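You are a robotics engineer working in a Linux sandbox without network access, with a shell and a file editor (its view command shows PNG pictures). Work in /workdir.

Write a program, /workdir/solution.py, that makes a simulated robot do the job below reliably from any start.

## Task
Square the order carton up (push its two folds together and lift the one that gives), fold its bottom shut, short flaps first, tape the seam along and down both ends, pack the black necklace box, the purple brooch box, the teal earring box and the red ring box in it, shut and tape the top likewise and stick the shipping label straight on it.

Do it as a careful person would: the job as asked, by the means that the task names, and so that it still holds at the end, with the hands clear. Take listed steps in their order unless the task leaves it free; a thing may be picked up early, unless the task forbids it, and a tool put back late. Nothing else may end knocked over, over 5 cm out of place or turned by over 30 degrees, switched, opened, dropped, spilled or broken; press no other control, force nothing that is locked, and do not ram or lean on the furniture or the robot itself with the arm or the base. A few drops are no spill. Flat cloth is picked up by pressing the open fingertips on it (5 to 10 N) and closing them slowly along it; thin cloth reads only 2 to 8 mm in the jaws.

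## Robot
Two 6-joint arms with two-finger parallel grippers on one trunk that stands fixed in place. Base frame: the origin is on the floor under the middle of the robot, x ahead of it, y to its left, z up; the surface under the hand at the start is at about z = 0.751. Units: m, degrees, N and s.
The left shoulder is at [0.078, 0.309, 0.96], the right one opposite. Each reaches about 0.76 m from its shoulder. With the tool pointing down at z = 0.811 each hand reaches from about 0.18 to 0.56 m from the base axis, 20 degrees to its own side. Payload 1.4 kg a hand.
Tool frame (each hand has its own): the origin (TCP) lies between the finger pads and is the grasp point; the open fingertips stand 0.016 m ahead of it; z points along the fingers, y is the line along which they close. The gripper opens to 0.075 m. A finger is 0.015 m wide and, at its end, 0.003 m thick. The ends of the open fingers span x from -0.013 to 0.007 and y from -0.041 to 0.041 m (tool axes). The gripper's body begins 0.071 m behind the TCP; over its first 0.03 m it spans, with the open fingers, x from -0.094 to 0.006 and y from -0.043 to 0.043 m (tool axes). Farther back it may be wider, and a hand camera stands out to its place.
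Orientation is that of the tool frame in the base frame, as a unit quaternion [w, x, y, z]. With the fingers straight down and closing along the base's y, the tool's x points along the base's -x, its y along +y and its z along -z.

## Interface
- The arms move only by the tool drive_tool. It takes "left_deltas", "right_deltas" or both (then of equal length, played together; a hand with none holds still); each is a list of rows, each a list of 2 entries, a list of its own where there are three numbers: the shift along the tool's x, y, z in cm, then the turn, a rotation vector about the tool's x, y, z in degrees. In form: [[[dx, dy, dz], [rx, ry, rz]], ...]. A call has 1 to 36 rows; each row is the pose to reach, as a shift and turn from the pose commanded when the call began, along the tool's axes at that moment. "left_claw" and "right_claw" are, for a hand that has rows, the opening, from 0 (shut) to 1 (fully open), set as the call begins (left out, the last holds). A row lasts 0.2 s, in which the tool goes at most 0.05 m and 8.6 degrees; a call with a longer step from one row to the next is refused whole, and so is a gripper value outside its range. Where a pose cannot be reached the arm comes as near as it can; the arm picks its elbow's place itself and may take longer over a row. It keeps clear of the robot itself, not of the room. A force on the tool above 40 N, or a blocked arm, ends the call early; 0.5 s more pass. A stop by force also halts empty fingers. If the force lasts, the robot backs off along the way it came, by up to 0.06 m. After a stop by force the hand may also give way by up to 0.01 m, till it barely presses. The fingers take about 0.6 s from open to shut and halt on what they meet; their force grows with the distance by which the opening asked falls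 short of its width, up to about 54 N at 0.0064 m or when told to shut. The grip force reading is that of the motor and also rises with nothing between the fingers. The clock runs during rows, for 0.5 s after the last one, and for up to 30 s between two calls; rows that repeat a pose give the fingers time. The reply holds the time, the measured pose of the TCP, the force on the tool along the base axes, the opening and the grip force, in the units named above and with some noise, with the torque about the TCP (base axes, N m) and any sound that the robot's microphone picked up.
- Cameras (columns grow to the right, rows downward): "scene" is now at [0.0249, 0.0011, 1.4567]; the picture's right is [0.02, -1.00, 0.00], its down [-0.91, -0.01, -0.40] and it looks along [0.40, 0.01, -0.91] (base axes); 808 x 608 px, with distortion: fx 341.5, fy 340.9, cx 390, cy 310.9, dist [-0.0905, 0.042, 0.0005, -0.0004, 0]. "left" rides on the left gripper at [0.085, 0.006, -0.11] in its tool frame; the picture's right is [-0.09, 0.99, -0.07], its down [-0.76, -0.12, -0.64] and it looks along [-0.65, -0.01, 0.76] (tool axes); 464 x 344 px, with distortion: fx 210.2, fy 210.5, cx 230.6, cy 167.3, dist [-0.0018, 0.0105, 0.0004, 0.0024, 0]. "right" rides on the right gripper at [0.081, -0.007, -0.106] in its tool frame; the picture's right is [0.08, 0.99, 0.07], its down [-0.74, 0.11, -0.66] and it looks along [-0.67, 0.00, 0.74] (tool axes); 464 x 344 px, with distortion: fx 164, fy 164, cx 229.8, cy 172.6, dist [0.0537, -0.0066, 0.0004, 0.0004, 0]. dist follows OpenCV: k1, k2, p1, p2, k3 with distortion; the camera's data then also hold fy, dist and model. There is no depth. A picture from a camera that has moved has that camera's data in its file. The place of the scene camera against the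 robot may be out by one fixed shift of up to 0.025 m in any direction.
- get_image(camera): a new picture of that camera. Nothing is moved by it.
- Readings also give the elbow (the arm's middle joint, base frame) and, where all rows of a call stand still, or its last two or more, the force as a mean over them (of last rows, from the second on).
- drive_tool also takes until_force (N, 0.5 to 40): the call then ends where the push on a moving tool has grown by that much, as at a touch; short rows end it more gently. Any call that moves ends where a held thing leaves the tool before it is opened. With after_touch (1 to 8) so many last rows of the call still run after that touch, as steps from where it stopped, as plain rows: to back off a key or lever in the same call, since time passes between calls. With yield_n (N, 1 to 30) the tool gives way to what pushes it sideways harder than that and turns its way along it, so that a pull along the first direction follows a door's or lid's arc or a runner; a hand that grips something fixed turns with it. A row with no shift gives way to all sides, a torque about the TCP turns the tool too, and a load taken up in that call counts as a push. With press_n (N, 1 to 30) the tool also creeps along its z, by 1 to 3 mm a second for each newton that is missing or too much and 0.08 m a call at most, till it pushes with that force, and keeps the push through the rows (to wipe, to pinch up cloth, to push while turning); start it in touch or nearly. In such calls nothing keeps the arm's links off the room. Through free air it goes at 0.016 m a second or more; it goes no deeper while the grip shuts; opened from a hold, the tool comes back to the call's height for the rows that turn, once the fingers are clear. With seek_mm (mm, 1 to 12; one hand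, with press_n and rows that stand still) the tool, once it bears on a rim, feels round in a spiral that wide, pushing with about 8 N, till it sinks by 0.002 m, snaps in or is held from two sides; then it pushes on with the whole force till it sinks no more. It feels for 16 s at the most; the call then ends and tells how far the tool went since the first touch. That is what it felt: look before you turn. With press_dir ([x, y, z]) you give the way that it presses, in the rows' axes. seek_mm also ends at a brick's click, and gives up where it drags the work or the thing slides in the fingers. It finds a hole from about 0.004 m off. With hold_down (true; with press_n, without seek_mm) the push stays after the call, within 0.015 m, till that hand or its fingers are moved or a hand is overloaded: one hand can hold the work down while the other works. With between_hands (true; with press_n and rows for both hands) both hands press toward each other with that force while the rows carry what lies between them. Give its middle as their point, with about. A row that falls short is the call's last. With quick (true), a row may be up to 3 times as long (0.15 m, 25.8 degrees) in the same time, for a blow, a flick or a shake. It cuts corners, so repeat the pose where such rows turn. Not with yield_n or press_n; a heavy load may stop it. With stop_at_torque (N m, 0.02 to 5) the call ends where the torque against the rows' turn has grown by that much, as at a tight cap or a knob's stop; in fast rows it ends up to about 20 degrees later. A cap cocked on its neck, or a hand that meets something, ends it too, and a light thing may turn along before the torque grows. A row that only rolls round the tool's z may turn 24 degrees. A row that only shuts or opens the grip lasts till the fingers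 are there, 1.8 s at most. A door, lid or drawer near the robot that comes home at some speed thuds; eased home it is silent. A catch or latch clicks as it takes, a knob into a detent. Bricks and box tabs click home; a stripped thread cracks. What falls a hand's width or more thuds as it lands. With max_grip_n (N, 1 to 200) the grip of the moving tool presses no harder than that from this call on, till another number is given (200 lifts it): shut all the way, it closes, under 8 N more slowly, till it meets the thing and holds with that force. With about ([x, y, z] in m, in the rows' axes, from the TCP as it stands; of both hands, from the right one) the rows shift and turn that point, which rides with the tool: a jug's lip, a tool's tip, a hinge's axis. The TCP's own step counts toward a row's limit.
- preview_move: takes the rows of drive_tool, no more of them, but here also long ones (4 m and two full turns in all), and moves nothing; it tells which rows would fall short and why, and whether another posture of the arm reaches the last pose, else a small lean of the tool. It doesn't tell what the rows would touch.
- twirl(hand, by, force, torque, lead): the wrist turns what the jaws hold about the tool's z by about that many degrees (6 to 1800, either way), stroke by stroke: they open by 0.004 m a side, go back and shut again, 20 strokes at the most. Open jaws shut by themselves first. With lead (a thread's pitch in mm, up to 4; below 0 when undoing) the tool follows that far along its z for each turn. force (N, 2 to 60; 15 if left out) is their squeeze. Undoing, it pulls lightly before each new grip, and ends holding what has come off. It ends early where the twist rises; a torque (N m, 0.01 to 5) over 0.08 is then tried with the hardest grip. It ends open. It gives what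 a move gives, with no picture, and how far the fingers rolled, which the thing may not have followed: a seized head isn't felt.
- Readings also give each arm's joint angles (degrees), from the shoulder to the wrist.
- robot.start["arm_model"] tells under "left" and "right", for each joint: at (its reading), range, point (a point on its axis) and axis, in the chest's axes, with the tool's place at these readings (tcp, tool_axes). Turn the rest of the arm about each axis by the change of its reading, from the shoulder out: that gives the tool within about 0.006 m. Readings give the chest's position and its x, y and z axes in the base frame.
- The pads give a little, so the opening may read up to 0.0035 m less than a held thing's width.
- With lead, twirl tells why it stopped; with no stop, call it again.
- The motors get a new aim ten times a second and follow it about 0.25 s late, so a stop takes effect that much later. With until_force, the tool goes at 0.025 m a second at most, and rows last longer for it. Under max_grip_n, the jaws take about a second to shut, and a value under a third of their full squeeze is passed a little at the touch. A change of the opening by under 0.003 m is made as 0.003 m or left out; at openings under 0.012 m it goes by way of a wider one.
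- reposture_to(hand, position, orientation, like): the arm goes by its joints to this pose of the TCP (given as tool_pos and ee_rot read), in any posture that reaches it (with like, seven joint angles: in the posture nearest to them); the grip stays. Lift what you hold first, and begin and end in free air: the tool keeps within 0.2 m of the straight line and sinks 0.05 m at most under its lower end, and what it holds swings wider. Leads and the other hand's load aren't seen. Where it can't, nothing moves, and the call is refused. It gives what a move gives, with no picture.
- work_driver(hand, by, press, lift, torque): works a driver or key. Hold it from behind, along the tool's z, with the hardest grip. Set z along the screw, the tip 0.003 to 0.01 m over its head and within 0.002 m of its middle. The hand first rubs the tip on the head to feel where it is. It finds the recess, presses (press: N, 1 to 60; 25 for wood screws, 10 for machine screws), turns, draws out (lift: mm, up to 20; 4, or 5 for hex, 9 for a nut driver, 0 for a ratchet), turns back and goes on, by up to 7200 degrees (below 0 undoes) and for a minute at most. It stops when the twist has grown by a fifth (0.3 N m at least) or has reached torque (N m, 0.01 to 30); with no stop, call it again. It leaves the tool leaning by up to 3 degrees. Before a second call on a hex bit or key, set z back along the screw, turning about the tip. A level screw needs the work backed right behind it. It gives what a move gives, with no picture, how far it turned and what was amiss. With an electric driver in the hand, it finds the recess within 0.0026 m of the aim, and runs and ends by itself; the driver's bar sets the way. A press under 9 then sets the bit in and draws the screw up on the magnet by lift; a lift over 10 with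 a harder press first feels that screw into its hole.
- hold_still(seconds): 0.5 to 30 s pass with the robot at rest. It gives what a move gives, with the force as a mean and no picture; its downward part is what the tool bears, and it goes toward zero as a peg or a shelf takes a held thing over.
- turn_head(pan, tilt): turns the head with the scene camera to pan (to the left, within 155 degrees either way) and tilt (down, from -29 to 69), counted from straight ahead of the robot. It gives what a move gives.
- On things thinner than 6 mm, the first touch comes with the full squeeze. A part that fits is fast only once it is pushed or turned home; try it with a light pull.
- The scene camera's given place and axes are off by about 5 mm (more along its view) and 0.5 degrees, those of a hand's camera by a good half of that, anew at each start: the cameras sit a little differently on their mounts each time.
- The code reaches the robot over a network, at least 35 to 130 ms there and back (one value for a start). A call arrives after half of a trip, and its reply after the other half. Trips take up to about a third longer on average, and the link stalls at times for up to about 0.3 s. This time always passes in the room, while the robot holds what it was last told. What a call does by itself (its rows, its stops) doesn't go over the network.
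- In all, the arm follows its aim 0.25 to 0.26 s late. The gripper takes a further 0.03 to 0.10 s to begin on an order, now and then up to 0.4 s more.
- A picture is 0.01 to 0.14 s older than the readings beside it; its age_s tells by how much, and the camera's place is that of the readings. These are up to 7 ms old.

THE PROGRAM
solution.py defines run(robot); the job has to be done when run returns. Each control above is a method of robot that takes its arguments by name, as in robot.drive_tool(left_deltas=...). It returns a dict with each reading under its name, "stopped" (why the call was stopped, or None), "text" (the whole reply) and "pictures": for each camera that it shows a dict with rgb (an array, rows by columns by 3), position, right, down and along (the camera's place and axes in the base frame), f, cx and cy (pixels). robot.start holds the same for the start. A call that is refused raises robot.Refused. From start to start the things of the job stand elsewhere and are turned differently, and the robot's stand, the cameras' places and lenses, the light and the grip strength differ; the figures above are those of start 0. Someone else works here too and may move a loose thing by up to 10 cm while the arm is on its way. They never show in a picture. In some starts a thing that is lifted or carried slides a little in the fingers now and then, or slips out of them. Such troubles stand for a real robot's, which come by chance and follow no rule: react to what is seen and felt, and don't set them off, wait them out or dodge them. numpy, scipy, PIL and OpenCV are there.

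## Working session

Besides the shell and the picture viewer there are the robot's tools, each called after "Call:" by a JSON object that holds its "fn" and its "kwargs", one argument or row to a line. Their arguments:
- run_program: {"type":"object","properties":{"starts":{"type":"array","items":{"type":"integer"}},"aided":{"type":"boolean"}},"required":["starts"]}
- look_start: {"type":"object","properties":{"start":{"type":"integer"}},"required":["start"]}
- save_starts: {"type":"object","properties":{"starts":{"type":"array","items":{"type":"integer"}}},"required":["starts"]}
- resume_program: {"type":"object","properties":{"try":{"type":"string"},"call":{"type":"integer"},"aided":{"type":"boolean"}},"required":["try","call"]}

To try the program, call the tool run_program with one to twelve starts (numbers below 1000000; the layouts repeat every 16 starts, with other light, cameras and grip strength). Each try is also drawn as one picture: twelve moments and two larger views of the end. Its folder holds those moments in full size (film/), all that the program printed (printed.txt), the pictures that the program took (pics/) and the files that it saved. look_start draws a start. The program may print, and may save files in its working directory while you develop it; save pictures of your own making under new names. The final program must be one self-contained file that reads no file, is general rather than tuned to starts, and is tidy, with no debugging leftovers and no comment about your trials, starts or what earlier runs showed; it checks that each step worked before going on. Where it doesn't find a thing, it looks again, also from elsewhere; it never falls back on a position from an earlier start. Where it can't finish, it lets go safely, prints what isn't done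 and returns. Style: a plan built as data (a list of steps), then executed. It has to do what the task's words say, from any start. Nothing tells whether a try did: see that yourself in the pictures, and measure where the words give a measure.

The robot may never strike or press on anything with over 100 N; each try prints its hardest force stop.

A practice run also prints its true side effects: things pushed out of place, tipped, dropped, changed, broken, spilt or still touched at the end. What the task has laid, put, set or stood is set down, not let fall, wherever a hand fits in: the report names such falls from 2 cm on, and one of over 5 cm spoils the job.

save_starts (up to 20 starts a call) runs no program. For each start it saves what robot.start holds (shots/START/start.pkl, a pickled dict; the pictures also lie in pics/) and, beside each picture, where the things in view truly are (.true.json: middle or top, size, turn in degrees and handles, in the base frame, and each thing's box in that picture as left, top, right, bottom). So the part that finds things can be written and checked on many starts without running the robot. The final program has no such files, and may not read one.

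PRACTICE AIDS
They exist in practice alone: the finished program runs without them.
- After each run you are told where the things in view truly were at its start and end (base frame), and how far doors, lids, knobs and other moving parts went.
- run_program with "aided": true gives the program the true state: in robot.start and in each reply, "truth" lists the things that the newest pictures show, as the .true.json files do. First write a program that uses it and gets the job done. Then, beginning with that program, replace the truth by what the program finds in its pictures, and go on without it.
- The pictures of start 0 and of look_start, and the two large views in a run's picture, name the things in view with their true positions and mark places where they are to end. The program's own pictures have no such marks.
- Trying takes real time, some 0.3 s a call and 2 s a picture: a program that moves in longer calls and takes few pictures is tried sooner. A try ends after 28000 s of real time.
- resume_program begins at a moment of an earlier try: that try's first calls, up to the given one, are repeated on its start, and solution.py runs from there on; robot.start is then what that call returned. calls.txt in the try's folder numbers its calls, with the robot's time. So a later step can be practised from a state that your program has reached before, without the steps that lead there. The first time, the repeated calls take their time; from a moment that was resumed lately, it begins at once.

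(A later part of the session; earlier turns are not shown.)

```bash
cd /workdir && cat dev/drive.py dev/stepwise.py dev/truesight.py dev/sight_carton.py dev/sight_gun.py; cat lg
```

```text
def enc(v):
    if isinstance(v, (Block, Carton, Gun)): return ('$', type(v).__name__, v.__dict__)
    return {k: enc(w) for k, w in v.items()} if isinstance(v, dict) else v
def dec(v):
    if isinstance(v, tuple) and len(v) == 3 and isinstance(v[0], str) and v[0] == '$':
        o = object.__new__(globals()[v[1]]); o.__dict__.update(v[2]); return o
    return {k: dec(w) for k, w in v.items()} if isinstance(v, dict) else v
def mark(job, name, at=None):
    checkpoint(job.rig, name, z0=job.room.level, at=at, job=enc({k: v for k, v in job.__dict__.items() if k not in ('rig', 'arm', 'room', 'view')}), room={k: v for k, v in job.room.__dict__.items() if k != 'rig'})
def resumed(robot, run, n, base=None):
    g, ex = restore(robot, run, n, base); job = Job(g.robot); job.rig = g; job.arm = g.arm
    if 'job' not in ex: furnish(job, ex['z0'], ex['points']); return job, (0, 1)
    job.__dict__.update(dec(ex['job'])); job.room = Room(g, ex['z0']); job.room.__dict__.update(ex['room'])
    if 'boxes' in job.__dict__: job.things = dict(job.__dict__.pop('boxes'), gun=job.__dict__.pop('gun'))
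    return job, ex['at']
WATCH = {}
def watch(job):
    play = job.rig.play
    def low(k, v):
        if v < WATCH.get(k, (9e9,))[0]:
            f = sys._getframe(2)
            while f.f_code.co_name in ('line', 'swing', 'move', 'go', 'bear', 'park', 'roll', 'lay', 'lift', 'carry', 'fold'): f = f.f_back
            WATCH[k] = v, f.f_lineno
    def watched(paths, *a, **k):
        room = job.room; n = max(map(len, paths.values()))
        for i in range(n - 1, -1, -2):
            q = {h: paths[h][min(i, len(paths[h]) - 1)] if h in paths else job.arm[h].want for h in HANDS}; balls = {h: room.balls(h, q[h]) for h in HANDS}
            low('arms', 1000 * min(room.between(link_balls(job.arm[h].kin, q[h]), balls[other_hand(h)]) for h in HANDS))
            for h in paths:
                A = job.arm[h]; low(h[0] + 'm', 2.5 * A.margin(A.true_pose(q[h], 0))); b = balls[h]
                for name, t in room.things.items():
                    if name not in ('carton', 'table') and distances(A.true_pose(q[h], 0)[0][None], np.array(t))[0] > 0.012: low(h[0] + '>' + name[:5], 1000 * (distances(b[:, :3], np.array(t)) - b[:, 3]).min())
        return play(paths, *a, **k)
    job.rig.play = watched
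def watched(limit=9):
    s = ' '.join('%s%.0f@%d' % (k, v / (2.5 if k[1:] == 'm' else 1), n) for k, (v, n) in WATCH.items() if v < limit); WATCH.clear(); return s
class Enough(Exception): pass
def drive(job, at=(0, 0), until=(99, 0)):
    import traceback
    def wrap(k, i, action):
        name = getattr(action, 'func', action).__name__
        def wrapped(job):
            if i is not None and not job.troubles:
                if (k, i) < at: return
                if (k, i) >= until: raise Enough
            t = time.process_time(); log('>>', k, '-' if i is None else i, name)
            try:
                if (k, i) in FORCE: FORCE.pop((k, i))(job)
                r = (job.park() or True) if i is None and is_dry(job) else action(job)
            except (Trouble, job.rig.robot.Refused) as e:
                tb = traceback.extract_tb(e.__traceback__); log('TROUBLE', name, e, [f.lineno for f in tb][1:3], tb[1].line[:90]); print('TROUBLE', k, name, e, '#%d' % _N[0]) if _LOG else None
                if _LOG: job.rig.look('scene')
                raise
            if w := watched(): log('   WATCH', w)
            if r is not None and not r: log('   NO'); print('NO', k, name)
            if i is not None: mark(job, '%s %.1f s' % (name, time.process_time() - t), (k, i + 1))
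            return r
        return wrapped
    plain = {n: globals()[n] for n in ('let_go', 'look_again')}
    with suppress(Enough):
        for k, step in list(enumerate(PLAN))[at[0]:]:
            globals().update({n: wrap(k, None, f) for n, f in plain.items()})
            if not attempt(job, Step(step.what, [wrap(k, i, a) for i, a in enumerate(step.actions)], wrap(k, None, step.worked))):
                with suppress(Trouble, job.rig.robot.Refused): let_go(job)
                print('GIVEN UP', k); return
        log('ALL DONE'); print('ALL DONE') if _LOG else None
def run(robot):
    if hasattr(type(robot), 'DRY') and not RESUME:
        n = int(sys.argv[1]) % 16 if len(sys.argv) > 1 else 3; job, at = resumed(robot, (60 + n // 8, 16 + n), 42); at = (1, 0)
    elif RESUME: job, at = resumed(robot, *RESUME)
    else: job, at = Job(Counted(robot)), (0, 0); note_truth(robot.start)
    if is_dry(job): watch(job); go_dry(); globals().update(TRIES=1)
    try: drive(job, AT or at, UNTIL)
    except Exception as e:
        import traceback; log(traceback.format_exc()); print('CRASH', repr(e)[:200], [(f.name, f.lineno) for f in traceback.extract_tb(e.__traceback__)][4:])
    if BYE: job.rig.swing(both(np.array([-100., -20, 60, 0, 0, 0]))); bye(job.rig)
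def fail(job): raise Trouble('forced')
RESUME, AT, UNTIL, FORCE, BYE = None, None, (99, 0), {}, False

_move = Job.move
def stepwise(job, goals, **o):
    if isinstance(goals, list) and len(goals) > 10 and 'push' in o and sys._getframe(1).f_code.co_name == 'fold_short_flaps':
        for k, g in enumerate(goals): _move(job, [g], **{**o, 'push': {h: [f[k]] for h, f in o['push'].items()}})
    else: _move(job, goals, **o)
Job.move = stepwise

def is_dry(job): return hasattr(type(getattr(job.rig.robot, '_r', job.rig.robot)), 'DRY')
def t_carton(job, like=None):
    c = true_carton(job.rig, 'bottom'); like = like or job.carton
    if c.R[2, 2] < -0.7: c = true_carton(job.rig, 'top')
    if c.R[2, 2] > 0.7 and like and c.R[:, 0] @ like.R[:, 0] < 0: c = Carton(c.p, c.R @ turn(Z, 180), c.skew, c.flaps[:, [2, 3, 0, 1]])
    return c
def t_block(name, size, dyaw=90):
    t = TRUTH[name]; return Block(np.array(t['centre']) + OFF, turn(Z, t['yaw'] + dyaw), size)
def note_seen(job, name, score, thing, view, more=''):
    s = '  SEE %s %s %.2f %s y%.0f' % (name, view.camera[0], score, _i(1000 * thing.p[:2]), bearing(thing.R[:, 0])); car = 'carton' in name
    if car: s += ' sk%.0f %s' % (thing.skew, _i(thing.flaps[0]))
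    if TRUTH:
        t = t_carton(job, thing) if car else true_gun() if 'gun' in name else t_block('shipping label' if name == 'label' else name, thing.size); per = 360 if car or 'gun' in name else 90 if 'red' in name else 180
        s += ' ERR %s %.1f' % (_i(1000 * (thing.p - t.p)), (bearing(thing.R[:, 0]) - bearing(t.R[:, 0]) + per / 2) % per - per / 2)
        if car: s += ' sk%.0f %s' % (thing.skew - t.skew, _i(thing.flaps[0] - t.flaps[0]))
    log(s, more)
def go_dry():
    def see_held_gun(job): job.held = Gun(-GUN_GRASP[1].T @ GUN_GRASP[0], GUN_GRASP[1].T); return job.held
    def see_held_label(job, way):
        p, R = job.arm['left'].pose; S = turn(Z, bearing(way)) @ turn(Y, DROOP); return Block(p + R @ TIP + S[:, 0] * 0.043, S, LABEL)
    globals().update(see_held_gun=see_held_gun, see_held_label=see_held_label, see_carton=lambda job: job.carton, check_unmoved=lambda job: None, see_gun=lambda job, *a: job.things['gun'],
                     see_box=lambda job, name, *a: job.things[name], see_label=lambda job: job.things['label'])
def furnish(job, z0, points):
    job.room = Room(job.rig, z0); job.things = {}
    for name in BOXES: job.note(name, t_block(name, BOXES[name]))
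    label = job.note('label', t_block('shipping label', LABEL)); way = label.R[:, 0] * np.sign(label.R[0, 0])
    f = job.note('feeder', Block(label.p + 0.026 * way - 0.0375 * Z, label.R, FEEDER))
    job.room.things['back'] = [backdrop(points)]
    job.gun_home = job.note('gun', true_gun())
    job.expect(t_carton(job))


def find_flat_carton(view, level):
    """A rectangle of card, turned the way that its slots show."""
    def score(patch):
        inner = rims(patch, FLAT, -0.015, -0.005)
        edges = np.sqrt(np.minimum(size_of((rims(patch, FLAT, 0.005, 0.015) - inner)[:, 1:]), 0.6))
        return (edges - size_of(inner[:, 1:] - CARD_TINT[:, None, None]) - size_of(inner - inner.mean(0))).mean(0)

    _, p, R = scan(view, WORK - 0.2 * Y + (level + 0.008) * Z, 0.4, range(0, 180, 3), score, 0.2, 0.005)[0]
    fits = [fit_edges(view, Carton(p - 0.002 * Z, np.c_[u, Z, cross(u, Z)], 2).shifted, [0.005, 0.005, 2] + [0.1] * 5) for u in (R[:, 0], -R[:, 0])]
    return best(fits)


def tints(view, flat):
    """The colours of the card and of the table round it."""
    rings = view.project(flat.p + circle(np.array([0.09, 0.24]), 0))
    return np.median(sample(view.planes, rings)[..., 1:], 0) + [[0.04, 0.06], [0, 0]]


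def taped(view, carton, colours):
    """How much of the middle line of the carton's top has the tape's colour."""
    top = carton.lid + FLAP * Z * (carton.flaps[0].max() < 15)
    seam = top + np.array(list(product(np.linspace(-0.095, 0.095, 13), (-0.012, 0.012), [0]))) @ carton.R.T
    return np.mean(sample(view.planes, view.project(seam))[:, 2] > colours[0, 1] + 0.2) * (carton.R[2, 2] > 0.9)


def find_carton(view, guess, colours):
    """Fit a guess to the card's patch in the picture, then to its edges, and try the bent flaps at all angles."""
    card, table = (np.linalg.norm((view.planes[::2, ::2, 1:] - tint) @ TINT_MEASURE, axis=2) for tint in colours)
    likely, marks = np.clip(np.minimum(2.2 - card, table - card), -0.6, 1), edge_marks(guess.blocks(), 0.005)
    loose = (guess.flaps[0] > 15) & np.tile([True, guess.flaps[0, ::2].min() < 45], 2)
    skew = 6.0 if guess.flaps.max() < 45 else 0.5

    def fitting(carton):
        surprise = np.minimum(np.abs(carton.flaps - guess.flaps), 30).sum() / 4
        return np.sum(agreement(view, carton.blocks(), marks) - 0.5) + covered(view, likely, carton.blocks()) / 20 - surprise

    carton = guess
    for spread in np.outer([1, 0.25], [0.03, 0.03, 8, skew]):
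        x, _ = tune(lambda x: (likely.size - covered(view, likely, carton.shifted(np.pad(x, (0, 4))).blocks())) / 40, np.zeros(4), spread, 7, 20)
        carton = carton.shifted(np.pad(x, (0, 4)))
    _, carton = fit_edges(view, carton.shifted, [0.01, 0.01, 4, skew] + [0.2] * 4, (6, 5, 4, 3))
    if taped(view, carton, colours) > 0.25:
        return fit_edges(view, carton.folded(90, 90, 90, 90).shifted, [0.005, 0.005, 2, 2] + [0.2] * 4, (3, 2, 2)) if loose.any() else (0, carton)
    for side in np.flatnonzero(loose):
        carton = max((carton.folded(*np.where(np.arange(4) == side, angle, carton.flaps[0])) for angle in range(0, 103, 3)), key=fitting)
    return fit_edges(view, carton.shifted, [0.005, 0.005, 2, 2, *np.where(carton.flaps[0] < 15, 0.7, 0.2)], (3, 2, 2))


def circle(radius, z, n=90):
    """Points round the z axis; given several radii, rows of points along spokes."""
    a = np.linspace(0, 2 * math.pi, n, endpoint=False)
    x, y = np.multiply.outer(np.cos(a), radius), np.multiply.outer(np.sin(a), radius)
    return np.stack([x, y, np.full(x.shape, z)], -1)


def hub_contrast(view, gun, shifts=NONE):
    """How much of the way round its hub the picture turns from red to yellow, for a gun shifted in many ways."""
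    spokes = view.project(gun.at(circle(np.array([0.031, 0.04]), Gun.HUB[2], 30) + np.reshape(shifts, (-1, 1, 1, 3))))
    change = sample(view.planes @ np.float32([0, 1, -0.6]), spokes.reshape(-1, 60, 2)).reshape(-1, 30, 2) @ [1, -1]
    shown = view.shows(spokes).all(2)
    return np.sum(np.tanh(change / 0.3) * shown, 1) / np.maximum(shown.sum(1), 8)


def fit_hub(view, model, x, spread):
    """Move a model gun onto the dark groove round its hub. Returns it and how far the groove is from round."""
    red = cv2.GaussianBlur(view.rgb[..., 0].astype(np.float32), (0, 0), 0.7)
    for reach in (0.004, 0.003):
        spokes = view.project(model(x).at(circle(Gun.GROOVE + np.linspace(-reach, reach, 61), Gun.HUB[2], 180)))
        spokes = spokes[view.shows(spokes).all(1)]
        if len(spokes) < 30:
            return model(x), 1.0
        light = sample(red, spokes)
        dark = np.maximum(1e-3, (0.6 * np.minimum(light[:, 0], light[:, -1]) + 0.4 * light.min(1))[:, None] - light)
        rays = view.rays((spokes * dark[..., None]).sum(1) / dark.sum(1)[:, None])

        def misses(x):
            gun = model(x)
            eye, d = (view.p - gun.at(Gun.HUB)) @ gun.R, rays @ gun.R
            return np.linalg.norm(eye - d * (eye[2] / d[:, 2:]), axis=1) - Gun.GROOVE

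        x = least_squares(lambda y: np.r_[misses(y) / 0.0001, 0.3 * y / spread], x, x_scale=spread, loss="soft_l1").x
    return model(x), np.median(np.abs(misses(x)))


def find_gun(view, centre, reach):
    """The gun on the table: its hub gives the place, its handle and its black roller the way it lies."""
    def handle(gun):
        return Block(gun.at(Gun.HANDLE), gun.R, [0.127, 0.02, 0.031]).blocks()

    def way(gun):
        roller = view.project(gun.at(Gun.ROLLER + circle(0.006, Gun.HUB[2], 8)))
        dark = view.shows(roller) * np.clip(4.8 - sample(view.planes, roller[None])[0] @ [1, 1, 0], 0, 0.6)
        return np.sum(agreement(view, handle(gun), marks) - 0.3) / 40 + dark.mean()

    steps, gun = np.arange(-reach, reach, 0.004), Gun(centre + Gun.HEIGHT / 2 * Z, np.eye(3))
    shifts = np.array(list(product(steps, steps, [0])))
    scores = hub_contrast(view, gun, shifts) * view.shows(view.project(gun.at(Gun.HUB + shifts)))
    gun, _ = fit_hub(view, gun.shifted(shifts[scores.argmax()]).shifted, NONE, np.array([0.003, 0.003, 1]))
    marks = edge_marks(handle(gun), 0.006)
    return scores.max(), max((gun.shifted([0, 0, yaw]) for yaw in range(360)), key=way)
#!/bin/sh
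# ./lg run/start from-pattern [lines] [width]
d=$(ls -d /workdir/runs/0*${1%/*}_start${1#*/} | tail -1); sed -n "/^>> ${2:-1 0}/,\$p" $d/log.txt | grep -v "^CHECKPOINT\|tune find_" | sed 's/ *$//; s/  */ /g' | cut -c1-${4:-200} | head -${3:-70}
```

```bash
cd /workdir && cat dev/dbg.py | head -120; ./lg 70/41 "8 1" 50 220
```

```text
import os, pickle, time, json
np.set_printoptions(precision=3, suppress=True, linewidth=200)
_LOG = open('log.txt', 'w') if '/runs/' in os.getcwd() else None
_CALLS = []
TRUTH = {}
_N = [0, 0]
def log(*a):
    print(*a, file=_LOG, flush=True)
FRESH = []
def note_truth(reply):
    if sum('flap' in t['name'] for t in reply.get('truth') or []) >= 2: FRESH[:] = reply['truth']
    for t in reply.get('truth') or []:
        TRUTH[t['name']] = t
_LAST = {}
def carton_state(reply):
    s = []
    for t in reply.get('truth') or []:
        n = t['name']
        if n in ('order carton back wall', 'order carton right wall') and any(o['name'] == 'order carton left wall' for o in reply['truth']): continue
        if 'now' in t: w = '%s=%s' % (''.join(w[0] for w in n.split()[2:]) if 'back' not in n else 'k' + ''.join(w[0] for w in n.split()[3:]), ('%.1f' if 1 < abs(t['now']) < 4 else '%.0f') % t['now']); w = w.replace('=-0', '=0')
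        elif n == 'order carton': w = 'C%s y%g t%g' % (t['centre'], t['yaw'], t['tilt'])
        elif n in ('red tape gun', 'shipping label'): w = '%s%s y%g t%g' % (n.split()[-1], t['centre'], t['yaw'], t['tilt'])
        else: continue
        if _LAST.get(n, w.split('=')[0] + '=0') != w: s.append(w.replace(', ', ','))
        _LAST[n] = w
    return ' '.join(sorted(s))
class Counted:
    def __init__(s, robot, n0=0): s._r = robot; s.start = robot.start; s.Refused = robot.Refused; _N[0] = n0
    def __getattr__(s, k):
        f = getattr(s._r, k)
        def g(**kw):
            _N[0] += 1
            return f(**kw)
        return g
def _i(v): return '[' + ' '.join('%d' % round(x) for x in v) + ']'
def after_call(rig, call, reply):
    if not _LOG: return
    note_truth(reply)
    _CALLS.append(dict(n=_N[0], call=call, reply={k: v for k, v in reply.items() if k != 'pictures'}, arms={h: dict(a.__dict__, kin=None) for h, a in rig.arm.items()}))
    with open('calls.pkl', 'ab') as f: pickle.dump(_CALLS[-1], f)
    s = '#%d t=%.0f' % (_N[0], reply['clock'])
    for h, a in rig.arm.items():
        if h + '_deltas' in call:
            s += ' %s%s e%s f%s g%.1f' % (h[0], _i(1000 * a.pose[0]), _i(1000 * (a.pose[0] - a.aim[0])), _i(a.felt), 1000 * a.gap)
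    extra = [l for l in reply['text'].split('\n') if not l.startswith(('left_', 'right_', 'clock', 'chest', 'head pan', 'left joints', 'right joints'))]
    log(s, ' / '.join(extra), carton_state(reply))
def after_look(rig, view, reply):
    if not _LOG: return
    note_truth(reply)
    name = '%03d%s' % (_N[0], view.camera[0])
    cv2.imwrite(name + '.png', np.ascontiguousarray(view.rgb[..., ::-1]))
    pickle.dump(dict(view=dict(view.__dict__, rgb=None, free=None), truth=reply.get('truth'), arms={h: dict(a.__dict__, kin=None) for h, a in rig.arm.items()}), open(name + '.pkl', 'wb'))
    log('PIC', name, carton_state(reply))
def checkpoint(rig, name, **extra):
    if not _LOG: return
    pickle.dump(dict(n=_N[0], mount=rig.mount, seat=rig.seat, arms={h: dict(a.__dict__, kin=None) for h, a in rig.arm.items()}, truth=TRUTH, extra=extra), open('ck%d.pk' % _N[0], 'wb'))
    log('CHECKPOINT', name, _N[0])
def rdir(run):
    import glob
    return '/workdir/runs/%03d_start%d' % run if isinstance(run, tuple) else glob.glob('/workdir/runs/%03d_*' % run)[0]
def restore(robot, run, n, base=None):
    import glob
    f = glob.glob(rdir(run) + '/ck%d.pk' % n)
    if not f and not base: base = run, max(k for k in (int(os.path.basename(f)[2:-3]) for f in glob.glob(rdir(run) + '/ck*.pk')) if k < n)
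    d = pickle.load(open(f[0] if f else rdir(base[0]) + '/ck%d.pk' % base[1], 'rb'))
    if not f:
        f = open(rdir(run) + '/calls.pkl', 'rb')
        while True:
            c = pickle.load(f); d['truth'].update({t['name']: t for t in c['reply'].get('truth') or []})
            if c['n'] == n: d['arms'] = c['arms']; break
    r = Counted(robot, n)
    if 'left_joint angles' not in r.start: r.start = r.hold_still(seconds=0.5)
    rig = Rig(r); rig.seat = d['seat']; rig.mount = d['mount']; TRUTH.update(d['truth'])
    for h, a in rig.arm.items(): a.__dict__.update({k: v for k, v in d['arms'][h].items() if k != 'kin'})
    if hasattr(type(robot), 'DRY'): robot.adopt(rig, d['truth'])
    return rig, d['extra']
DOWN = frame(-Z, -X)
def lean(hand, p, pitch, roll=0):
    """tool leaning out in the arm's own plane"""
    d = np.array(p)[:2] - Kinematics(hand).base[:2]
    return turn(Z, math.degrees(math.atan2(d[1], d[0]))) @ turn(Y, -pitch) @ DOWN @ turn(Z, roll)
def wall(): return TRUTH['order carton left wall']['now']
OFF = np.array([-.0035, .0005, -.0025])
def folds(z0):
    T = TRUTH
    u = turn(Z, T['order carton']['yaw']) @ X; v = np.cross(Z, u)
    A = np.array(T['order carton']['centre']) + OFF - 0.105 * u; A[2] = z0
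    return A, u, v
def wait(g, s):
    r = g.take(g.robot.hold_still(seconds=s)); note_truth(r); log('wait', s, carton_state(r))
def bye(g):
    g.robot.turn_head(pan=150, tilt=-25)
def vp(arm, eye, target, low=0.8, off=22):
    best = None
    for r in range(0, 360, 10):
        d = np.array(target) - eye
        R = turn(d, r) @ frame(d, x=[0.3, 0.2, 1]) @ turn(Y, off); pose = np.array(eye) - R @ [0.083, 0, -0.108], R
        m = min(arm.margin(pose), 30) - abs(arm.joints(pose)[5]) * 0.05 if arm.margin(pose) > 0 else -99
        if pose[0][2] > low and (best is None or m > best[0]): best = m, pose
    if best[0] < 0: log('VP margin', best[0], eye)
    return best[1]
def piv(n): return np.array(TRUTH['order carton ' + n]['pivot']) + OFF
def axis(n): return unit(TRUTH['order carton ' + n]['axis'])
def true_carton(g, work='bottom'):
    """carton from the truth in the last reply"""
    T = {t['name'][13:]: t for t in FRESH or TRUTH.values() if 'pivot' in t}
    names = ['front', 'right', 'back', 'left']; th = 90
    for n in ('left wall', 'right wall', 'back wall'):
        if 'order carton ' + n in TRUTH and th == 90: th = TRUTH['order carton ' + n]['now'] if n[0] != 'b' else 180 - TRUTH['order carton ' + n]['now']
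    for n in ('left wall', 'right wall', 'back wall'):
        if n in T: th = T[n]['now'] if n[0] != 'b' else 180 - T[n]['now']
    m = Carton([0, 0, 0], np.eye(3), th); a, b, P, Q = [], [], [], []
    for i, s in enumerate(names):
        if s + ' wall' in T: a.append(Z); b.append(T[s + ' wall']['axis'])
        for e, en in enumerate(('bottom', 'top')):
            n = f'{s} {en} flap'
            m.flaps[e, i] = TRUTH.get('order carton ' + n, {'now': 0})['now']
            if n in T: a.append(m.side(i)[1] * (2 * e - 1)); b.append(T[n]['axis']); P.append(m.hinge(i, e)); Q.append(T[n]['pivot'])
    P, Q = np.array(P), np.array(Q)
>> 8 1 fold_short_flaps
 tune fold_short_flaps [41 -3 4 -5 -0.411 0.054 0.004] 3.4 0:rm8 3:rsnug2@137
#376 t=615 l[350 -105 938] e[0 -3 8] f[1 -1 -2] g0.0 C[0.398,-0.25,0.794] y133 t90 fbf=90 ftf=1 kbf=90 ktf=-1.2 kw=93 label[0.582,0.181,0.82] y-88 t0 rbf=90 rtf=1 rw=87
#377 t=617 r[510 -317 932] e[-6 0 -2] f[0 0 2] g0.0 gun[0.557,-0.396,0.774] y44 t0 lbf=90 lw=87
PIC 378s
 SEE carton s 0.56 [449 -199] y-46 sk94 [1 1 -2 0] ERR [3 -3 -1] 0.2 sk1 [0 1 -1 -1] here 0.55 gulf 1
#379 t=619 l[357 -110 895] e[-4 2 -3] f[0 0 -1] g0.0 r[506 -307 901] e[1 0 -1] f[0 0 0] g0.0
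#380 t=620 l[364 -114 893] e[-3 3 -4] f[1 -1 0] g0.0 r[499 -301 901] e[-2 -1 -2] f[0 1 -1] g0.0 ltf=6 rtf=8
#381 t=621 l[365 -115 888] e[-7 7 -7] f[2 -2 -1] g0.0 r[497 -297 900] e[0 -5 -2] f[-1 2 0] g0.0 ltf=10 rtf=11
#382 t=622 l[368 -117 884] e[-9 10 -9] f[3 -3 -2] g0.0 r[494 -293 900] e[1 -8 -2] f[-1 3 -1] g0.0 ltf=14 rtf=15
#383 t=622 l[371 -119 875] e[-11 12 -14] f[3 -3 -2] g0.0 r[494 -288 897] e[4 -9 -1] f[-2 3 -2] g0.0 C[0.405,-0.249,0.794] y132 t90 ltf=23
#384 t=623 l[373 -119 865] e[-13 16 -20] f[3 -3 -1] g0.0 r[490 -281 893] e[3 -6 -2] f[-2 3 -2] g0.0 C[0.411,-0.247,0.794] y129 t90 ltf=38 rtf=10
#385 t=624 l[377 -120 859] e[-15 21 -24] f[3 -4 -1] g0.0 r[487 -278 887] e[4 -7 -3] f[-2 3 -2] g0.0 C[0.413,-0.249,0.794] y128 t90 ltf=50 rtf=9
#386 t=625 l[386 -126 858] e[-14 22 -23] f[3 -3 -2] g0.0 r[480 -272 878] e[1 -5 -4] f[-2 2 -2] g0.0 C[0.42,-0.256,0.794] y126 t90 ltf=67
#387 t=626 l[391 -132 853] e[-14 20 -22] f[2 -2 -1] g0.0 r[476 -269 871] e[0 -5 -4] f[-1 2 -4] g0.0 C[0.424,-0.262,0.794] y125 t90 ftf=0 ltf=76 rtf=10
#388 t=626 l[396 -140 851] e[-10 14 -17] f[2 -2 -3] g0.0 r[464 -261 857] e[-11 1 -11] f[0 0 -1] g0.0 C[0.43,-0.27,0.794] y125 t90 ftf=-1 ltf=36 rtf=9
#389 t=627 l[398 -142 846] e[-10 13 -14] f[2 -2 -4] g0.0 r[465 -261 853] e[-8 -1 -7] f[0 0 -3] g0.0 C[0.432,-0.272,0.794] y126 t90 ftf=0 rtf=10
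#390 t=628 l[398 -142 845] e[-10 13 -6] f[2 -2 -5] g0.0 r[468 -264 852] e[-3 -6 0] f[1 1 -5] g0.0 ftf=1.3 rtf=11
#391 t=629 l[397 -143 845] e[-10 12 1] f[3 -3 -8] g0.0 r[468 -265 850] e[-3 -8 6] f[2 1 -7] g0.0 ftf=1.4
#392 t=630 l[398 -145 845] e[-7 9 9] f[3 -4 -9] g0.0 r[468 -264 827] e[-4 -6 -10] f[1 0 -1] g0.0 C[0.434,-0.274,0.794] y126 t90 ftf=1.3 ltf=39
#393 t=630 l[398 -146 844] e[-5 7 16] f[4 -4 -11] g0.0 r[475 -267 825] e[0 -8 -4] f[1 0 -1] g0.0 ltf=38 rtf=10
#394 t=631 l[397 -147 844] e[-3 4 22] f[4 -4 -12] g0.0 r[482 -270 822] e[4 -8 0] f[1 0 -2] g0.0 ltf=40
#395 t=632 l[397 -147 844] e[0 1 28] f[4 -4 -13] g0.0 r[485 -273 821] e[7 -9 1] f[1 0 -2] g0.0 ltf=41
#396 t=633 l[397 -147 844] e[2 0 29] f[2 -3 -11] g0.0 r[486 -273 820] e[8 -9 1] f[1 0 -2] g0.0 rtf=9
#397 t=633 l[401 -147 843] e[-2 5 16] f[2 -3 -5] g0.0 r[476 -260 826] e[0 0 -2] f[0 0 1] g0.0 C[0.438,-0.278,0.794] y126 t90 ftf=1.2 ltf=36 rtf=8
#398 t=636 l[349 -103 930] e[0 -1 -1] f[0 0 0] g0.0 r[515 -316 934] e[-1 1 -1] f[0 0 2] g0.0 C[0.44,-0.281,0.794] y127 t90 gun[0.563,-0.403,0.774] y42 t0 rtf=2.8
#399 t=640 l[321 416 1014] e[-1 -1 0] f[0 0 0] g0.0
#400 t=642 r[257 -518 1022] e[1 -1 1] f[0 0 0] g0.0
PIC 401s
 SEE carton s 0.55 [498 -236] y-53 sk94 [1 78 -1 1] ERR [5 -3 0] 0.1 sk1 [0 42 0 -2]
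TROUBLE fold_short_flaps a short flap has not stayed down [2063, 147] check(see_carton(job).flaps[0, 1::2].min() > deepest - 100, "a short flap has not stayed d
PIC 402s
>> 8 - let_go
#403 t=647 l[35 542 1572] e[4 1 -3] f[-1 1 1] g0.0 r[2 -508 1605] e[2 1 1] f[0 0 0] g0.0
```

```bash
cd /workdir && cat dev/room.py
```

```text
# ---------------------------------------------------------------- shapes and clearances

TABLE_DEPTH = 0.478


def block(centre, axes, size):
    """A box as one row of numbers: middle, axes, half sizes."""
    return np.r_[centre, np.ravel(axes), np.asarray(size) / 2]


def distances(points, blocks):
    """Distance of each point from the nearest block; below zero inside one."""
    axes = blocks[:, 3:12].reshape(-1, 3, 3)
    over = np.abs(points @ axes - np.einsum("ni,nij->nj", blocks[:, :3], axes)[:, None]) - blocks[:, None, 12:]
    outside = np.maximum(over, 0)
    return (np.sqrt(np.einsum("nmi,nmi->nm", outside, outside)) + np.minimum(over.max(2), 0)).min(0)


def skin(sections, spacing=0.011):
    """Points on a body given by its sections (z, x from, x to, y from, y to)."""
    points = []
    for a, b in zip(sections, sections[1:]):
        for z, x0, x1, y0, y1 in np.linspace(a, b, math.ceil(np.abs(np.subtract(a, b)).max() / spacing) + 1):
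            xs, ys = (np.linspace(lo, hi, math.ceil((hi - lo) / spacing) + 1) for lo, hi in ((x0, x1), (y0, y1)))
            points += [(x, y, z) for x in xs for y in ys if x in (x0, x1) or y in (y0, y1)]
    return np.unique(np.round(points, 5), axis=0)


FINGER = skin([(0.015, -0.008, 0.007, 0, 0.003), (0, -0.02, 0.007, 0, 0.006), (-0.02, -0.04, 0.007, 0, 0.012),
               (-0.038, -0.06, 0.007, 0, 0.021), (-0.052, -0.095, 0.007, 0, 0.03)])
PALM = skin([(-0.057, -0.095, 0.007, -0.045, 0.045), (-0.085, -0.095, 0.007, -0.045, 0.045)], 0.016)
KNOBS = np.array([(-0.044, 0, z, 0.031) for z in (-0.1, -0.125, -0.15, -0.175)]
                 + [(x, 0, -0.122, 0.012) for x in (0, 0.02, 0.04, 0.06)] + [(0.095, 0, -0.123, 0.021)])


def hand_balls(pose, gap):
    """The gripper and its camera as balls (x, y, z, radius)."""
    finger = FINGER + [0, gap / 2, 0]
    points = np.vstack([finger, finger * [1, -1, 1], PALM])
    balls = np.vstack([np.c_[points, np.zeros(len(points))], KNOBS])
    balls[:, :3] = balls[:, :3] @ pose[1].T + pose[0]
    return balls


def link_balls(kin, q):
    """Upper arm, forearm and wrist as balls."""
    shoulder, elbow, pitch, wrist, _, _ = kin.links(q)
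    across = turn(Z, q[0])[:, 1]
    corner = elbow + 0.06 * turn(across, kin.BEND - 90) @ unit(pitch - elbow)
    motor = wrist + 0.063 * cross(wrist - pitch, across) / kin.WRIST
    return np.vstack([np.linspace(np.r_[a, ra], np.r_[b, rb], n) for a, ra, b, rb, n in (
        ((shoulder + elbow) / 2, 0.04, elbow, 0.05, 4), (corner, 0.045, pitch, 0.04, 8), (pitch, 0.042, motor, 0.032, 3),
        (wrist, 0.032, motor, 0.032, 3), (motor, 0.032, motor + (pitch - wrist) * 0.6, 0.036, 2))])


def filled(blocks, spacing=0.025):
    """Points all over some blocks."""
    points = []
    for b in blocks:
        grid = np.meshgrid(*(np.linspace(-h, h, math.ceil(2 * h / spacing) + 1) if h > 0.002 else [0] for h in b[12:]))
        points.append(b[:3] + np.reshape(grid, (3, -1)).T @ b[3:12].reshape(3, 3).T)
    return np.vstack(points)


def tune(cost, usual, spread, rounds=7, batch=30):
    """The values near the usual ones for which a cost is least, and that cost."""
    usual, spread = np.array(usual, float), np.array(spread, float)
    dice = np.random.default_rng(0)
    tried = [(cost(usual), np.zeros(len(usual)))]
    width = np.full(len(usual), 1.2)
    for k in range(rounds if tried[0][0] > 0.02 else 0):
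        for _ in range(batch if k else 2 * batch):
            x = tried[dice.integers(min(len(tried), 4)) if k else 0][1] + width * dice.standard_normal(len(usual))
            if k == 0 or 0.1 * x @ x < tried[3][0]:
                tried.append((cost(usual + x * spread) + 0.1 * x @ x, x))
        tried.sort(key=lambda t: t[0])
        width = 0.4 * width + 0.4 * np.std([x for _, x in tried[:6]], 0)
    total, x = tried[0]
    return usual + x * spread, total - 0.1 * x @ x


class Room:
    """What stands around, and moves that keep clear of it."""

    def __init__(self, rig, level):
        self.rig, self.level = rig, level
        self.things = {"table": [block([0.9, 0, level - 0.1], np.eye(3), [1.6, 3, 0.2])],
                       "robot": [block([0.035, 0, 0.85], np.eye(3), [0.25, 0.87, 0.106]),
                                 block([-0.04, 0, 1.2], np.eye(3), [0.08, 0.08, 0.62]),
                                 block([0.02, 0, 1.46], np.eye(3), [0.14, 0.16, 0.12])]}
        self.load, self.carried = {h: np.zeros((0, 3)) for h in HANDS}, {}

    def blocks(self, skip=()):
        return np.vstack([b for name, b in self.things.items() if name not in skip])

    def space(self, points, name):
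        """How far some points of a thing lie from all other things, taken to reach far down, and its lowest from the table's edge."""
        blocks, (back,) = self.blocks([name, "table"]), self.things["back"]
        blocks[:, [2, 14]] += [-0.1, 0.1]
        normal = back[3:12:3]
        before = ((back[:3] - points * LEVEL - self.level * Z) @ normal - back[12]) / np.hypot(*normal[:2])
        edge = np.where(points[..., 2] < self.level + 0.015, TABLE_DEPTH + 0.025 - before, 1)
        return np.minimum(distances(points.reshape(-1, 3), blocks).reshape(edge.shape), edge)

    def carry(self, hand, name):
        """From now on a thing rides with a hand."""
        p, R = self.rig.arm[hand].pose
        self.load[hand], self.carried[hand] = (filled(self.things.pop(name)) - p) @ R, name

    def drop(self, hand):
        self.load[hand], self.rig.arm[hand].weight = np.zeros((0, 3)), 0.0
        self.carried.pop(hand, None)

    def balls(self, hand, q, gap=None):
        arm = self.rig.arm[hand]
        p, R = pose = arm.true_pose(q, 0)
        load = self.load[hand] @ R.T + p
        return np.vstack([link_balls(arm.kin, q + arm.zero) + np.r_[arm.shift, 0], np.c_[load, np.zeros(len(load))],
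                          hand_balls(pose, arm.gap if gap is None else gap)])

    def clearance(self, hand, q, gap, blocks):
        """An arm's balls and their distance from some blocks. The robot judges the way to its own body by its readings."""
        balls = self.balls(hand, q, gap)
        clear = (distances(balls[:, :3], blocks) - balls[:, 3]).min()
        if clear < 0.04:
            read = hand_balls(self.rig.arm[hand].kin.pose(q), gap)
            clear = min(clear, (distances(read[:, :3], np.array(self.things["robot"])) - read[:, 3]).min())
        return balls, clear

    @staticmethod
    def between(a, b):
        """Clearance between two arms, beyond what the robot itself insists on."""
        a, b = (s[(s[:, 3] > 0) | (np.arange(len(s)) % 3 == 0)] for s in (a, b))
        ra, rb = (s[:, 3] + 0.03 * (s[:, 3] >= 0.04) for s in (a, b))
        return (cdist(a[:, :3], b[:, :3]) - ra[:, None] - rb).min() - 0.012

    def other(self, hand):
        hand = HANDS[1 - HANDS.index(hand)]
        return self.balls(hand, self.rig.arm[hand].want)

    def squeeze(self, poses, gap, blocks, want=0.02, snug=None):
        """How awkward some hands' poses are: 0 with room and reach to spare, about 4 with none.

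        The whole arm should keep `want` from the blocks; `snug` ones may be near the fingertips.
        """
        cost, shapes = 0.0, []
        for hand, pose in poses.items():
            arm = self.rig.arm[hand]
            spare = arm.margin(pose)
            cost += 4 * max(0, 1 - spare / 12) ** 2
            if spare <= 0:
                cost += 8
                continue
            balls, clear = self.clearance(hand, arm.joints(pose), gap[hand] if isinstance(gap, dict) else gap, blocks)
            shapes.append(balls)
            cost += 4 * max(0, 1 - clear / want) ** 2
            if snug is not None:
                behind = np.clip(np.abs((balls[:, :3] - pose[0]) @ pose[1][:, 2] - TIP[2]) / 4 - 0.007, -0.005, 0.012)
                cost += 4 * max(0, (behind + balls[:, 3] - distances(balls[:, :3], snug)).max() / 0.012) ** 2
        if len(shapes) == 2:
            cost += 4 * max(0, 1 - self.between(*shapes) / 0.025) ** 2
        return cost

    def route(self, hand, goal, gap, want=0.03):
        """Joint angles to pass on a clear way to the goal; where no wide way is found, on a narrow one."""
        arm, blocks, other = self.rig.arm[hand], self.blocks(), self.other(hand)

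        def clearance(q):
            balls, clear = self.clearance(hand, q, gap, blocks)
            return min(clear, self.between(balls, other))

        def length(a, b):
            return np.linalg.norm((a - b) * [0.008, 0.008, 0.007, 0.0045, 0.0035, 0.0025])

        ends = [(q, clearance(q) - 0.003) for q in (arm.want, goal)]

        def clear(a, b):
            n = 2 + int(length(a, b) / 0.025)
            for s in sorted(np.arange(1, n + 1), key=lambda i: -(i & -i) - n * (i == n)):
                q = a + (b - a) * s / n
                if clearance(q) < min(want, *(c + 3 * want * length(q, e) for e, c in ends)):
                    return False
            return True

        if clear(arm.want, goal):
            return [goal]
        dice = np.random.default_rng(0)
        trees = [[arm.want]], [[goal]]
        for tree in trees:
            p, R = arm.true_pose(tree[0][0], 0)
            for up in (0.03, 0.07, 0.12):
                if arm.margin((p + up * Z, R)) > 1 and clear(tree[-1][-1], arm.joints((p + up * Z, R))):
                    tree.append(tree[-1] + [arm.joints((p + up * Z, R))])
        found = [a + b[::-1] for a, b in product(*trees) if clear(a[-1], b[-1])]
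        for k in range(0 if found else 600):
            q = arm.want + dice.random() * (goal - arm.want) + [0, -8, -4, 0, 0, 0]
            q = np.clip(q + dice.standard_normal(6) * min(12 + k / 8, 35), arm.kin.LOW + 10, arm.kin.HIGH - 10)
            links = []
            for tree in trees:
                near = min(tree, key=lambda chain: length(chain[-1], q) + 0.05 * len(chain))
                for stop in (q, near[-1] + (q - near[-1]) * min(0.5, 0.08 / length(q, near[-1]))):
                    if stop[2] > 20 and clear(near[-1], stop):
                        tree.append(near + [stop])
                        links += [tree[-1]] if stop is q else []
                        break
            if len(links) == 2:
                found.append(links[0] + links[1][-2::-1])
                if len(found) == 5:
                    break
        if not found:
            check(want > 0.01, f"the {hand} arm finds no clear way")
            return self.route(hand, goal, gap, 0.005)
        return min(found, key=lambda chain: sum(map(length, chain, chain[1:])))[1:]

    def go(self, hand, goal, claw=None):
        """Through free air to a pose or to joint angles."""
        arm = self.rig.arm[hand]
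        goal = arm.joints(goal) if isinstance(goal, tuple) else np.array(goal, float)
        gap = max(arm.gap, FULL_GAP * (claw or 0))
        for _ in range(2):
            step = 0.035 if len(self.load[hand]) else 0.05
            if not self.rig.swing({hand: self.route(hand, goal, gap)}, {} if claw is None else {hand: claw}, step):
                return
        raise Trouble(f"the {hand} arm was stopped on its way")


# ---------------------------------------------------------------- the things of the job

LENGTH, WIDTH, DEPTH, FLAP, CARD = 0.21, 0.145, 0.095, 0.073, 0.003
LABEL, FEEDER = (0.114, 0.076, 0.0), (0.118, 0.12, 0.075)
BOXES = {"black necklace box": (0.125, 0.042, 0.028), "purple brooch box": (0.085, 0.054, 0.032),
         "teal earring box": (0.07, 0.05, 0.03), "red ring box": (0.048, 0.048, 0.04)}


class Block:
    """A box, the label or its feeder."""

    def __init__(self, p, R, size):
        self.p, self.R, self.size = np.array(p, float), R, np.array(size)

    def shifted(self, x):
        return Block(self.p + [x[0], x[1], 0], turn(Z, x[2]) @ self.R, self.size)

    def blocks(self):
        return np.array([block(self.p, self.R, self.size)])


class Carton:
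    """The carton's place and shape.

    Its x runs along the long walls and its z toward the end being worked on (end 0).
    Sides 0 and 2 are the long ones. Flap angles count inward from straight on.
    """

    def __init__(self, p, R, skew=90.0, flaps=0.0):
        self.p, self.R, self.skew = np.array(p, float), R, skew
        self.flaps = np.zeros((2, 4)) + flaps

    @property
    def place(self):
        return np.array([*self.p[:2], bearing(self.R[:, 0])])

    @property
    def lid(self):
        """The middle of the shut flaps' upper face."""
        return self.p + (DEPTH / 2 + 0.002) * Z

    def moved(self, x, y, yaw):
        return Carton([x, y, self.p[2]], turn(Z, yaw - bearing(self.R[:, 0])) @ self.R, self.skew, self.flaps)

    def shifted(self, x):
        """Changed in place (x, y, yaw), skew and the angles of four flaps."""
        return self.sheared(max(self.skew + x[3], 1.5)).moved(*self.place + x[:3]).folded(*self.flaps[0] + x[4:])

    def folded(self, *angles):
        return Carton(self.p, self.R, self.skew, [angles, self.flaps[1]])

    def sheared(self, skew):
        """With the walls at another angle, side 0 staying where it is."""
        new = Carton(self.p, self.R, skew, self.flaps)
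        return Carton(self.p + self.corners()[0] - new.corners()[0], self.R, skew, self.flaps)

    def corners(self):
        """The middles of the four creases between the walls; 0 and 2 are the two folds."""
        u, d = self.R[:, 0] * LENGTH / 2, self.R @ turn(Z, self.skew)[:, 0] * WIDTH / 2
        return self.p + np.array([-u - d, u - d, u + d, d - u])

    def side(self, i):
        """The middle of a wall's inner face, the way it runs and the way out."""
        corners = self.corners()
        a, b = corners[i % 4], corners[(i + 1) % 4]
        along = unit(b - a)
        return (a + b) / 2, along, cross(along, self.R[:, 2])

    def hinge(self, i, end=0):
        middle, _, out = self.side(i)
        return middle + out * CARD / 2 + self.R[:, 2] * (1 - 2 * end) * (DEPTH / 2 - 0.0035 * (i % 2))

    def flap(self, i, end=0, angle=None):
        """The way from a flap's hinge to its free edge, and the way its outer face looks."""
        a = math.radians(self.flaps[end, i] if angle is None else angle)
        up, out = self.R[:, 2] * (1 - 2 * end), self.side(i)[2]
        return up * math.cos(a) - out * math.sin(a), up * math.sin(a) + out * math.cos(a)

    def blocks(self):
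        """Four walls, the four flaps of end 0, the four of end 1."""
        walls, flaps = [], [[], []]
        for i in range(4):
            middle, along, out = self.side(i)
            span = (LENGTH, WIDTH)[i % 2]
            walls.append(block(middle + out * CARD / 2, np.c_[along, self.R[:, 2], out], [span, DEPTH - 0.007 * (i % 2), CARD]))
            for end in (0, 1):
                run, face = self.flap(i, end)
                flaps[end].append(block(self.hinge(i, end) + run * FLAP / 2, np.c_[along, run, face], [span - 0.005, FLAP, CARD]))
        return np.array(walls + flaps[0] + flaps[1])


class Gun:
    """The tape gun. Its origin is the middle of the roll; x runs from the handle to the nose, z to the hub."""

    ROLLER, TEETH, HANDLE = np.array([0.1025, -0.0585, 0]), np.array([0.093, -0.033, 0]), np.array([-0.125, -0.025, 0])
    HUB, GROOVE, HEIGHT = np.array([0, 0, 0.025]), 0.035, 0.058

    def __init__(self, p, R):
        self.p, self.R = p, R

    def shifted(self, x):
        return Gun(self.p + [x[0], x[1], 0], turn(Z, x[2]) @ self.R)

    def at(self, local):
        return self.p + local @ self.R.T

    def blocks(self):
        return np.array([block(self.at(self.HANDLE), self.R, [0.135, 0.024, 0.04]),
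                         block(self.at([0.072, -0.035, 0]), self.R @ turn(Z, -38), [0.1, 0.034, 0.058])]
                        + [block(self.p, self.R @ turn(Z, a), [0.105, 0.052, 0.058]) for a in (0, 45, 90, 135)])
```

```bash
cd /workdir && for s in 42 45; do echo == $s; grep -n -B1 "held \[" runs/069_start$s/log.txt | grep -v "^--" | sed 's/  */ /g' | cut -c1-150 | head -32; done
```

```text
== 42
233-PIC 156r 
234: held [ 0.1 0. -2.8] [-0. 0.12 0. ] 0.031 mm 0.99
237-PIC 159r 
238: held [-0.1 0.2 -2.6] [0. 0.119 0. ] 0.035 mm 0.86
251-PIC 166r 
252: held [-0.2 0.9 -2.6] [0. 0.064 0. ] 0.030 mm 0.82
266-PIC 175r 
267: held [-0.2 0.8 -2.6] [-0. 0.083 0. ] 0.031 mm 0.79
271-PIC 178r 
272: held [-0.2 0.8 -2.7] [ 0. 0.039 -0. ] 0.030 mm 0.52
281-PIC 185r 
282: held [-0.2 0.8 -2.6] [-0. 0.028 -0. ] 0.033 mm 0.51
291-PIC 192r 
292: held [-0.2 0.8 -2.6] [-0. 0.033 -0. ] 0.031 mm 0.41
301-PIC 199r ftf=1.3
302: held [-0.2 0.8 -2.6] [-0. 0.108 0. ] 0.035 mm 0.49
311-PIC 206r 
312: held [-0.1 0.8 -2.6] [-0. 0.047 -0. ] 0.034 mm 0.51
321-PIC 213r gun[0.298,-0.063,1.317] y-47 t91
322: held [-3.5 1.6 5.8] [ 0. 4.381 -0. ] 0.384 mm 0.53
== 45
202-PIC 139r 
203: held [ 5.6 -1.3 0.2] [-0. 1.202 0. ] 0.034 mm 0.97
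206-PIC 142r 
207: held [ 5.5 -1.2 -0. ] [-0. 1.419 -0. ] 0.025 mm 0.98
220-PIC 149r 
221: held [ 5.2 -0.2 -0. ] [ 0. 1.559 -0. ] 0.026 mm 0.98
235-PIC 158r 
236: held [ 5.1 -0.3 -0.2] [0. 1.912 0. ] 0.027 mm 0.97
240-PIC 161r 
241: held [ 5.2 -0.3 -0. ] [ 0. 1.615 -0. ] 0.026 mm 0.85
264-PIC 173r 
265: held [ 6.3 -3. 27.6] [ -0. -12.472 0. ] 0.352 mm 0.91
274-PIC 180r 
275: held [ 5.4 -2.7 25.4] [ 0. -9.567 -0. ] 0.334 mm 0.90
284-PIC 187r 
285: held [ 6. -2.8 25.4] [ 0. -10.839 0. ] 0.357 mm 0.89
294-PIC 194r 
295: held [ 6.1 -2.9 26.7] [ 0. -11.754 -0. ] 0.333 mm 0.90
304-PIC 201r 
305: held [ 6.5 -2.8 27. ] [ 0. -12.752 -0. ] 0.328 mm 0.91
314-PIC 208r 
315: held [ 6.4 -2.9 27. ] [ -0. -12.611 0. ] 0.342 mm 0.91
```

```bash
cd /workdir && python3 -c "
import cv2, numpy as np
ims=[cv2.imread(f) for f in ['runs/069_start42/175r.png','runs/069_start42/178r.png','runs/069_start45/161r.png','runs/069_start45/173r.png']]
cv2.imwrite('v/m.png', np.vstack([np.hstack(ims[:2]),np.hstack(ims[2:])]))"; sed -n 255,268p runs/069_start45/log.txt | cut -c1-250
```

```text
   roller s 121 c -0 z -43 tilt 49 F [-4.9 -0.1 -0.2]
#169 t=266 r[302 -36 1036] e[-1 1 -1] f[0 0 1] g21.8  gun[0.322,-0.075,1.012] y-56 t90 ktf=1.4
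   roller s 154 c -0 z -42 tilt 50 F [-0.1 -0.2  0.7]
#170 t=267 l[464 -177 924] e[0 0 -1] f[0 0 -4] g0.0  
#171 t=268 l[478 -140 970] e[1 0 0] f[1 0 1] g0.0  gun[0.323,-0.075,1.012] y-56 t90
#172 t=270 r[297 -29 1126] e[0 0 -1] f[-1 0 1] g21.8  gun[0.317,-0.069,1.102] y-56 t90
   roller s 161 c -0 z 49 tilt 49 F [ 0.5 -0.8  1. ]
CHECKPOINT tape_seam 1.2 s 172
>> 2 5 put_gun_back
PIC 173r 
  held [ 6.3 -3.  27.6] [ -0.    -12.472   0.   ] 0.352 mm 0.91
TROUBLE put_gun_back the tape gun is not in the hand [2269, 1628] held = see_held_gun(job)
PIC 174s 
>> 2 - let_go
```

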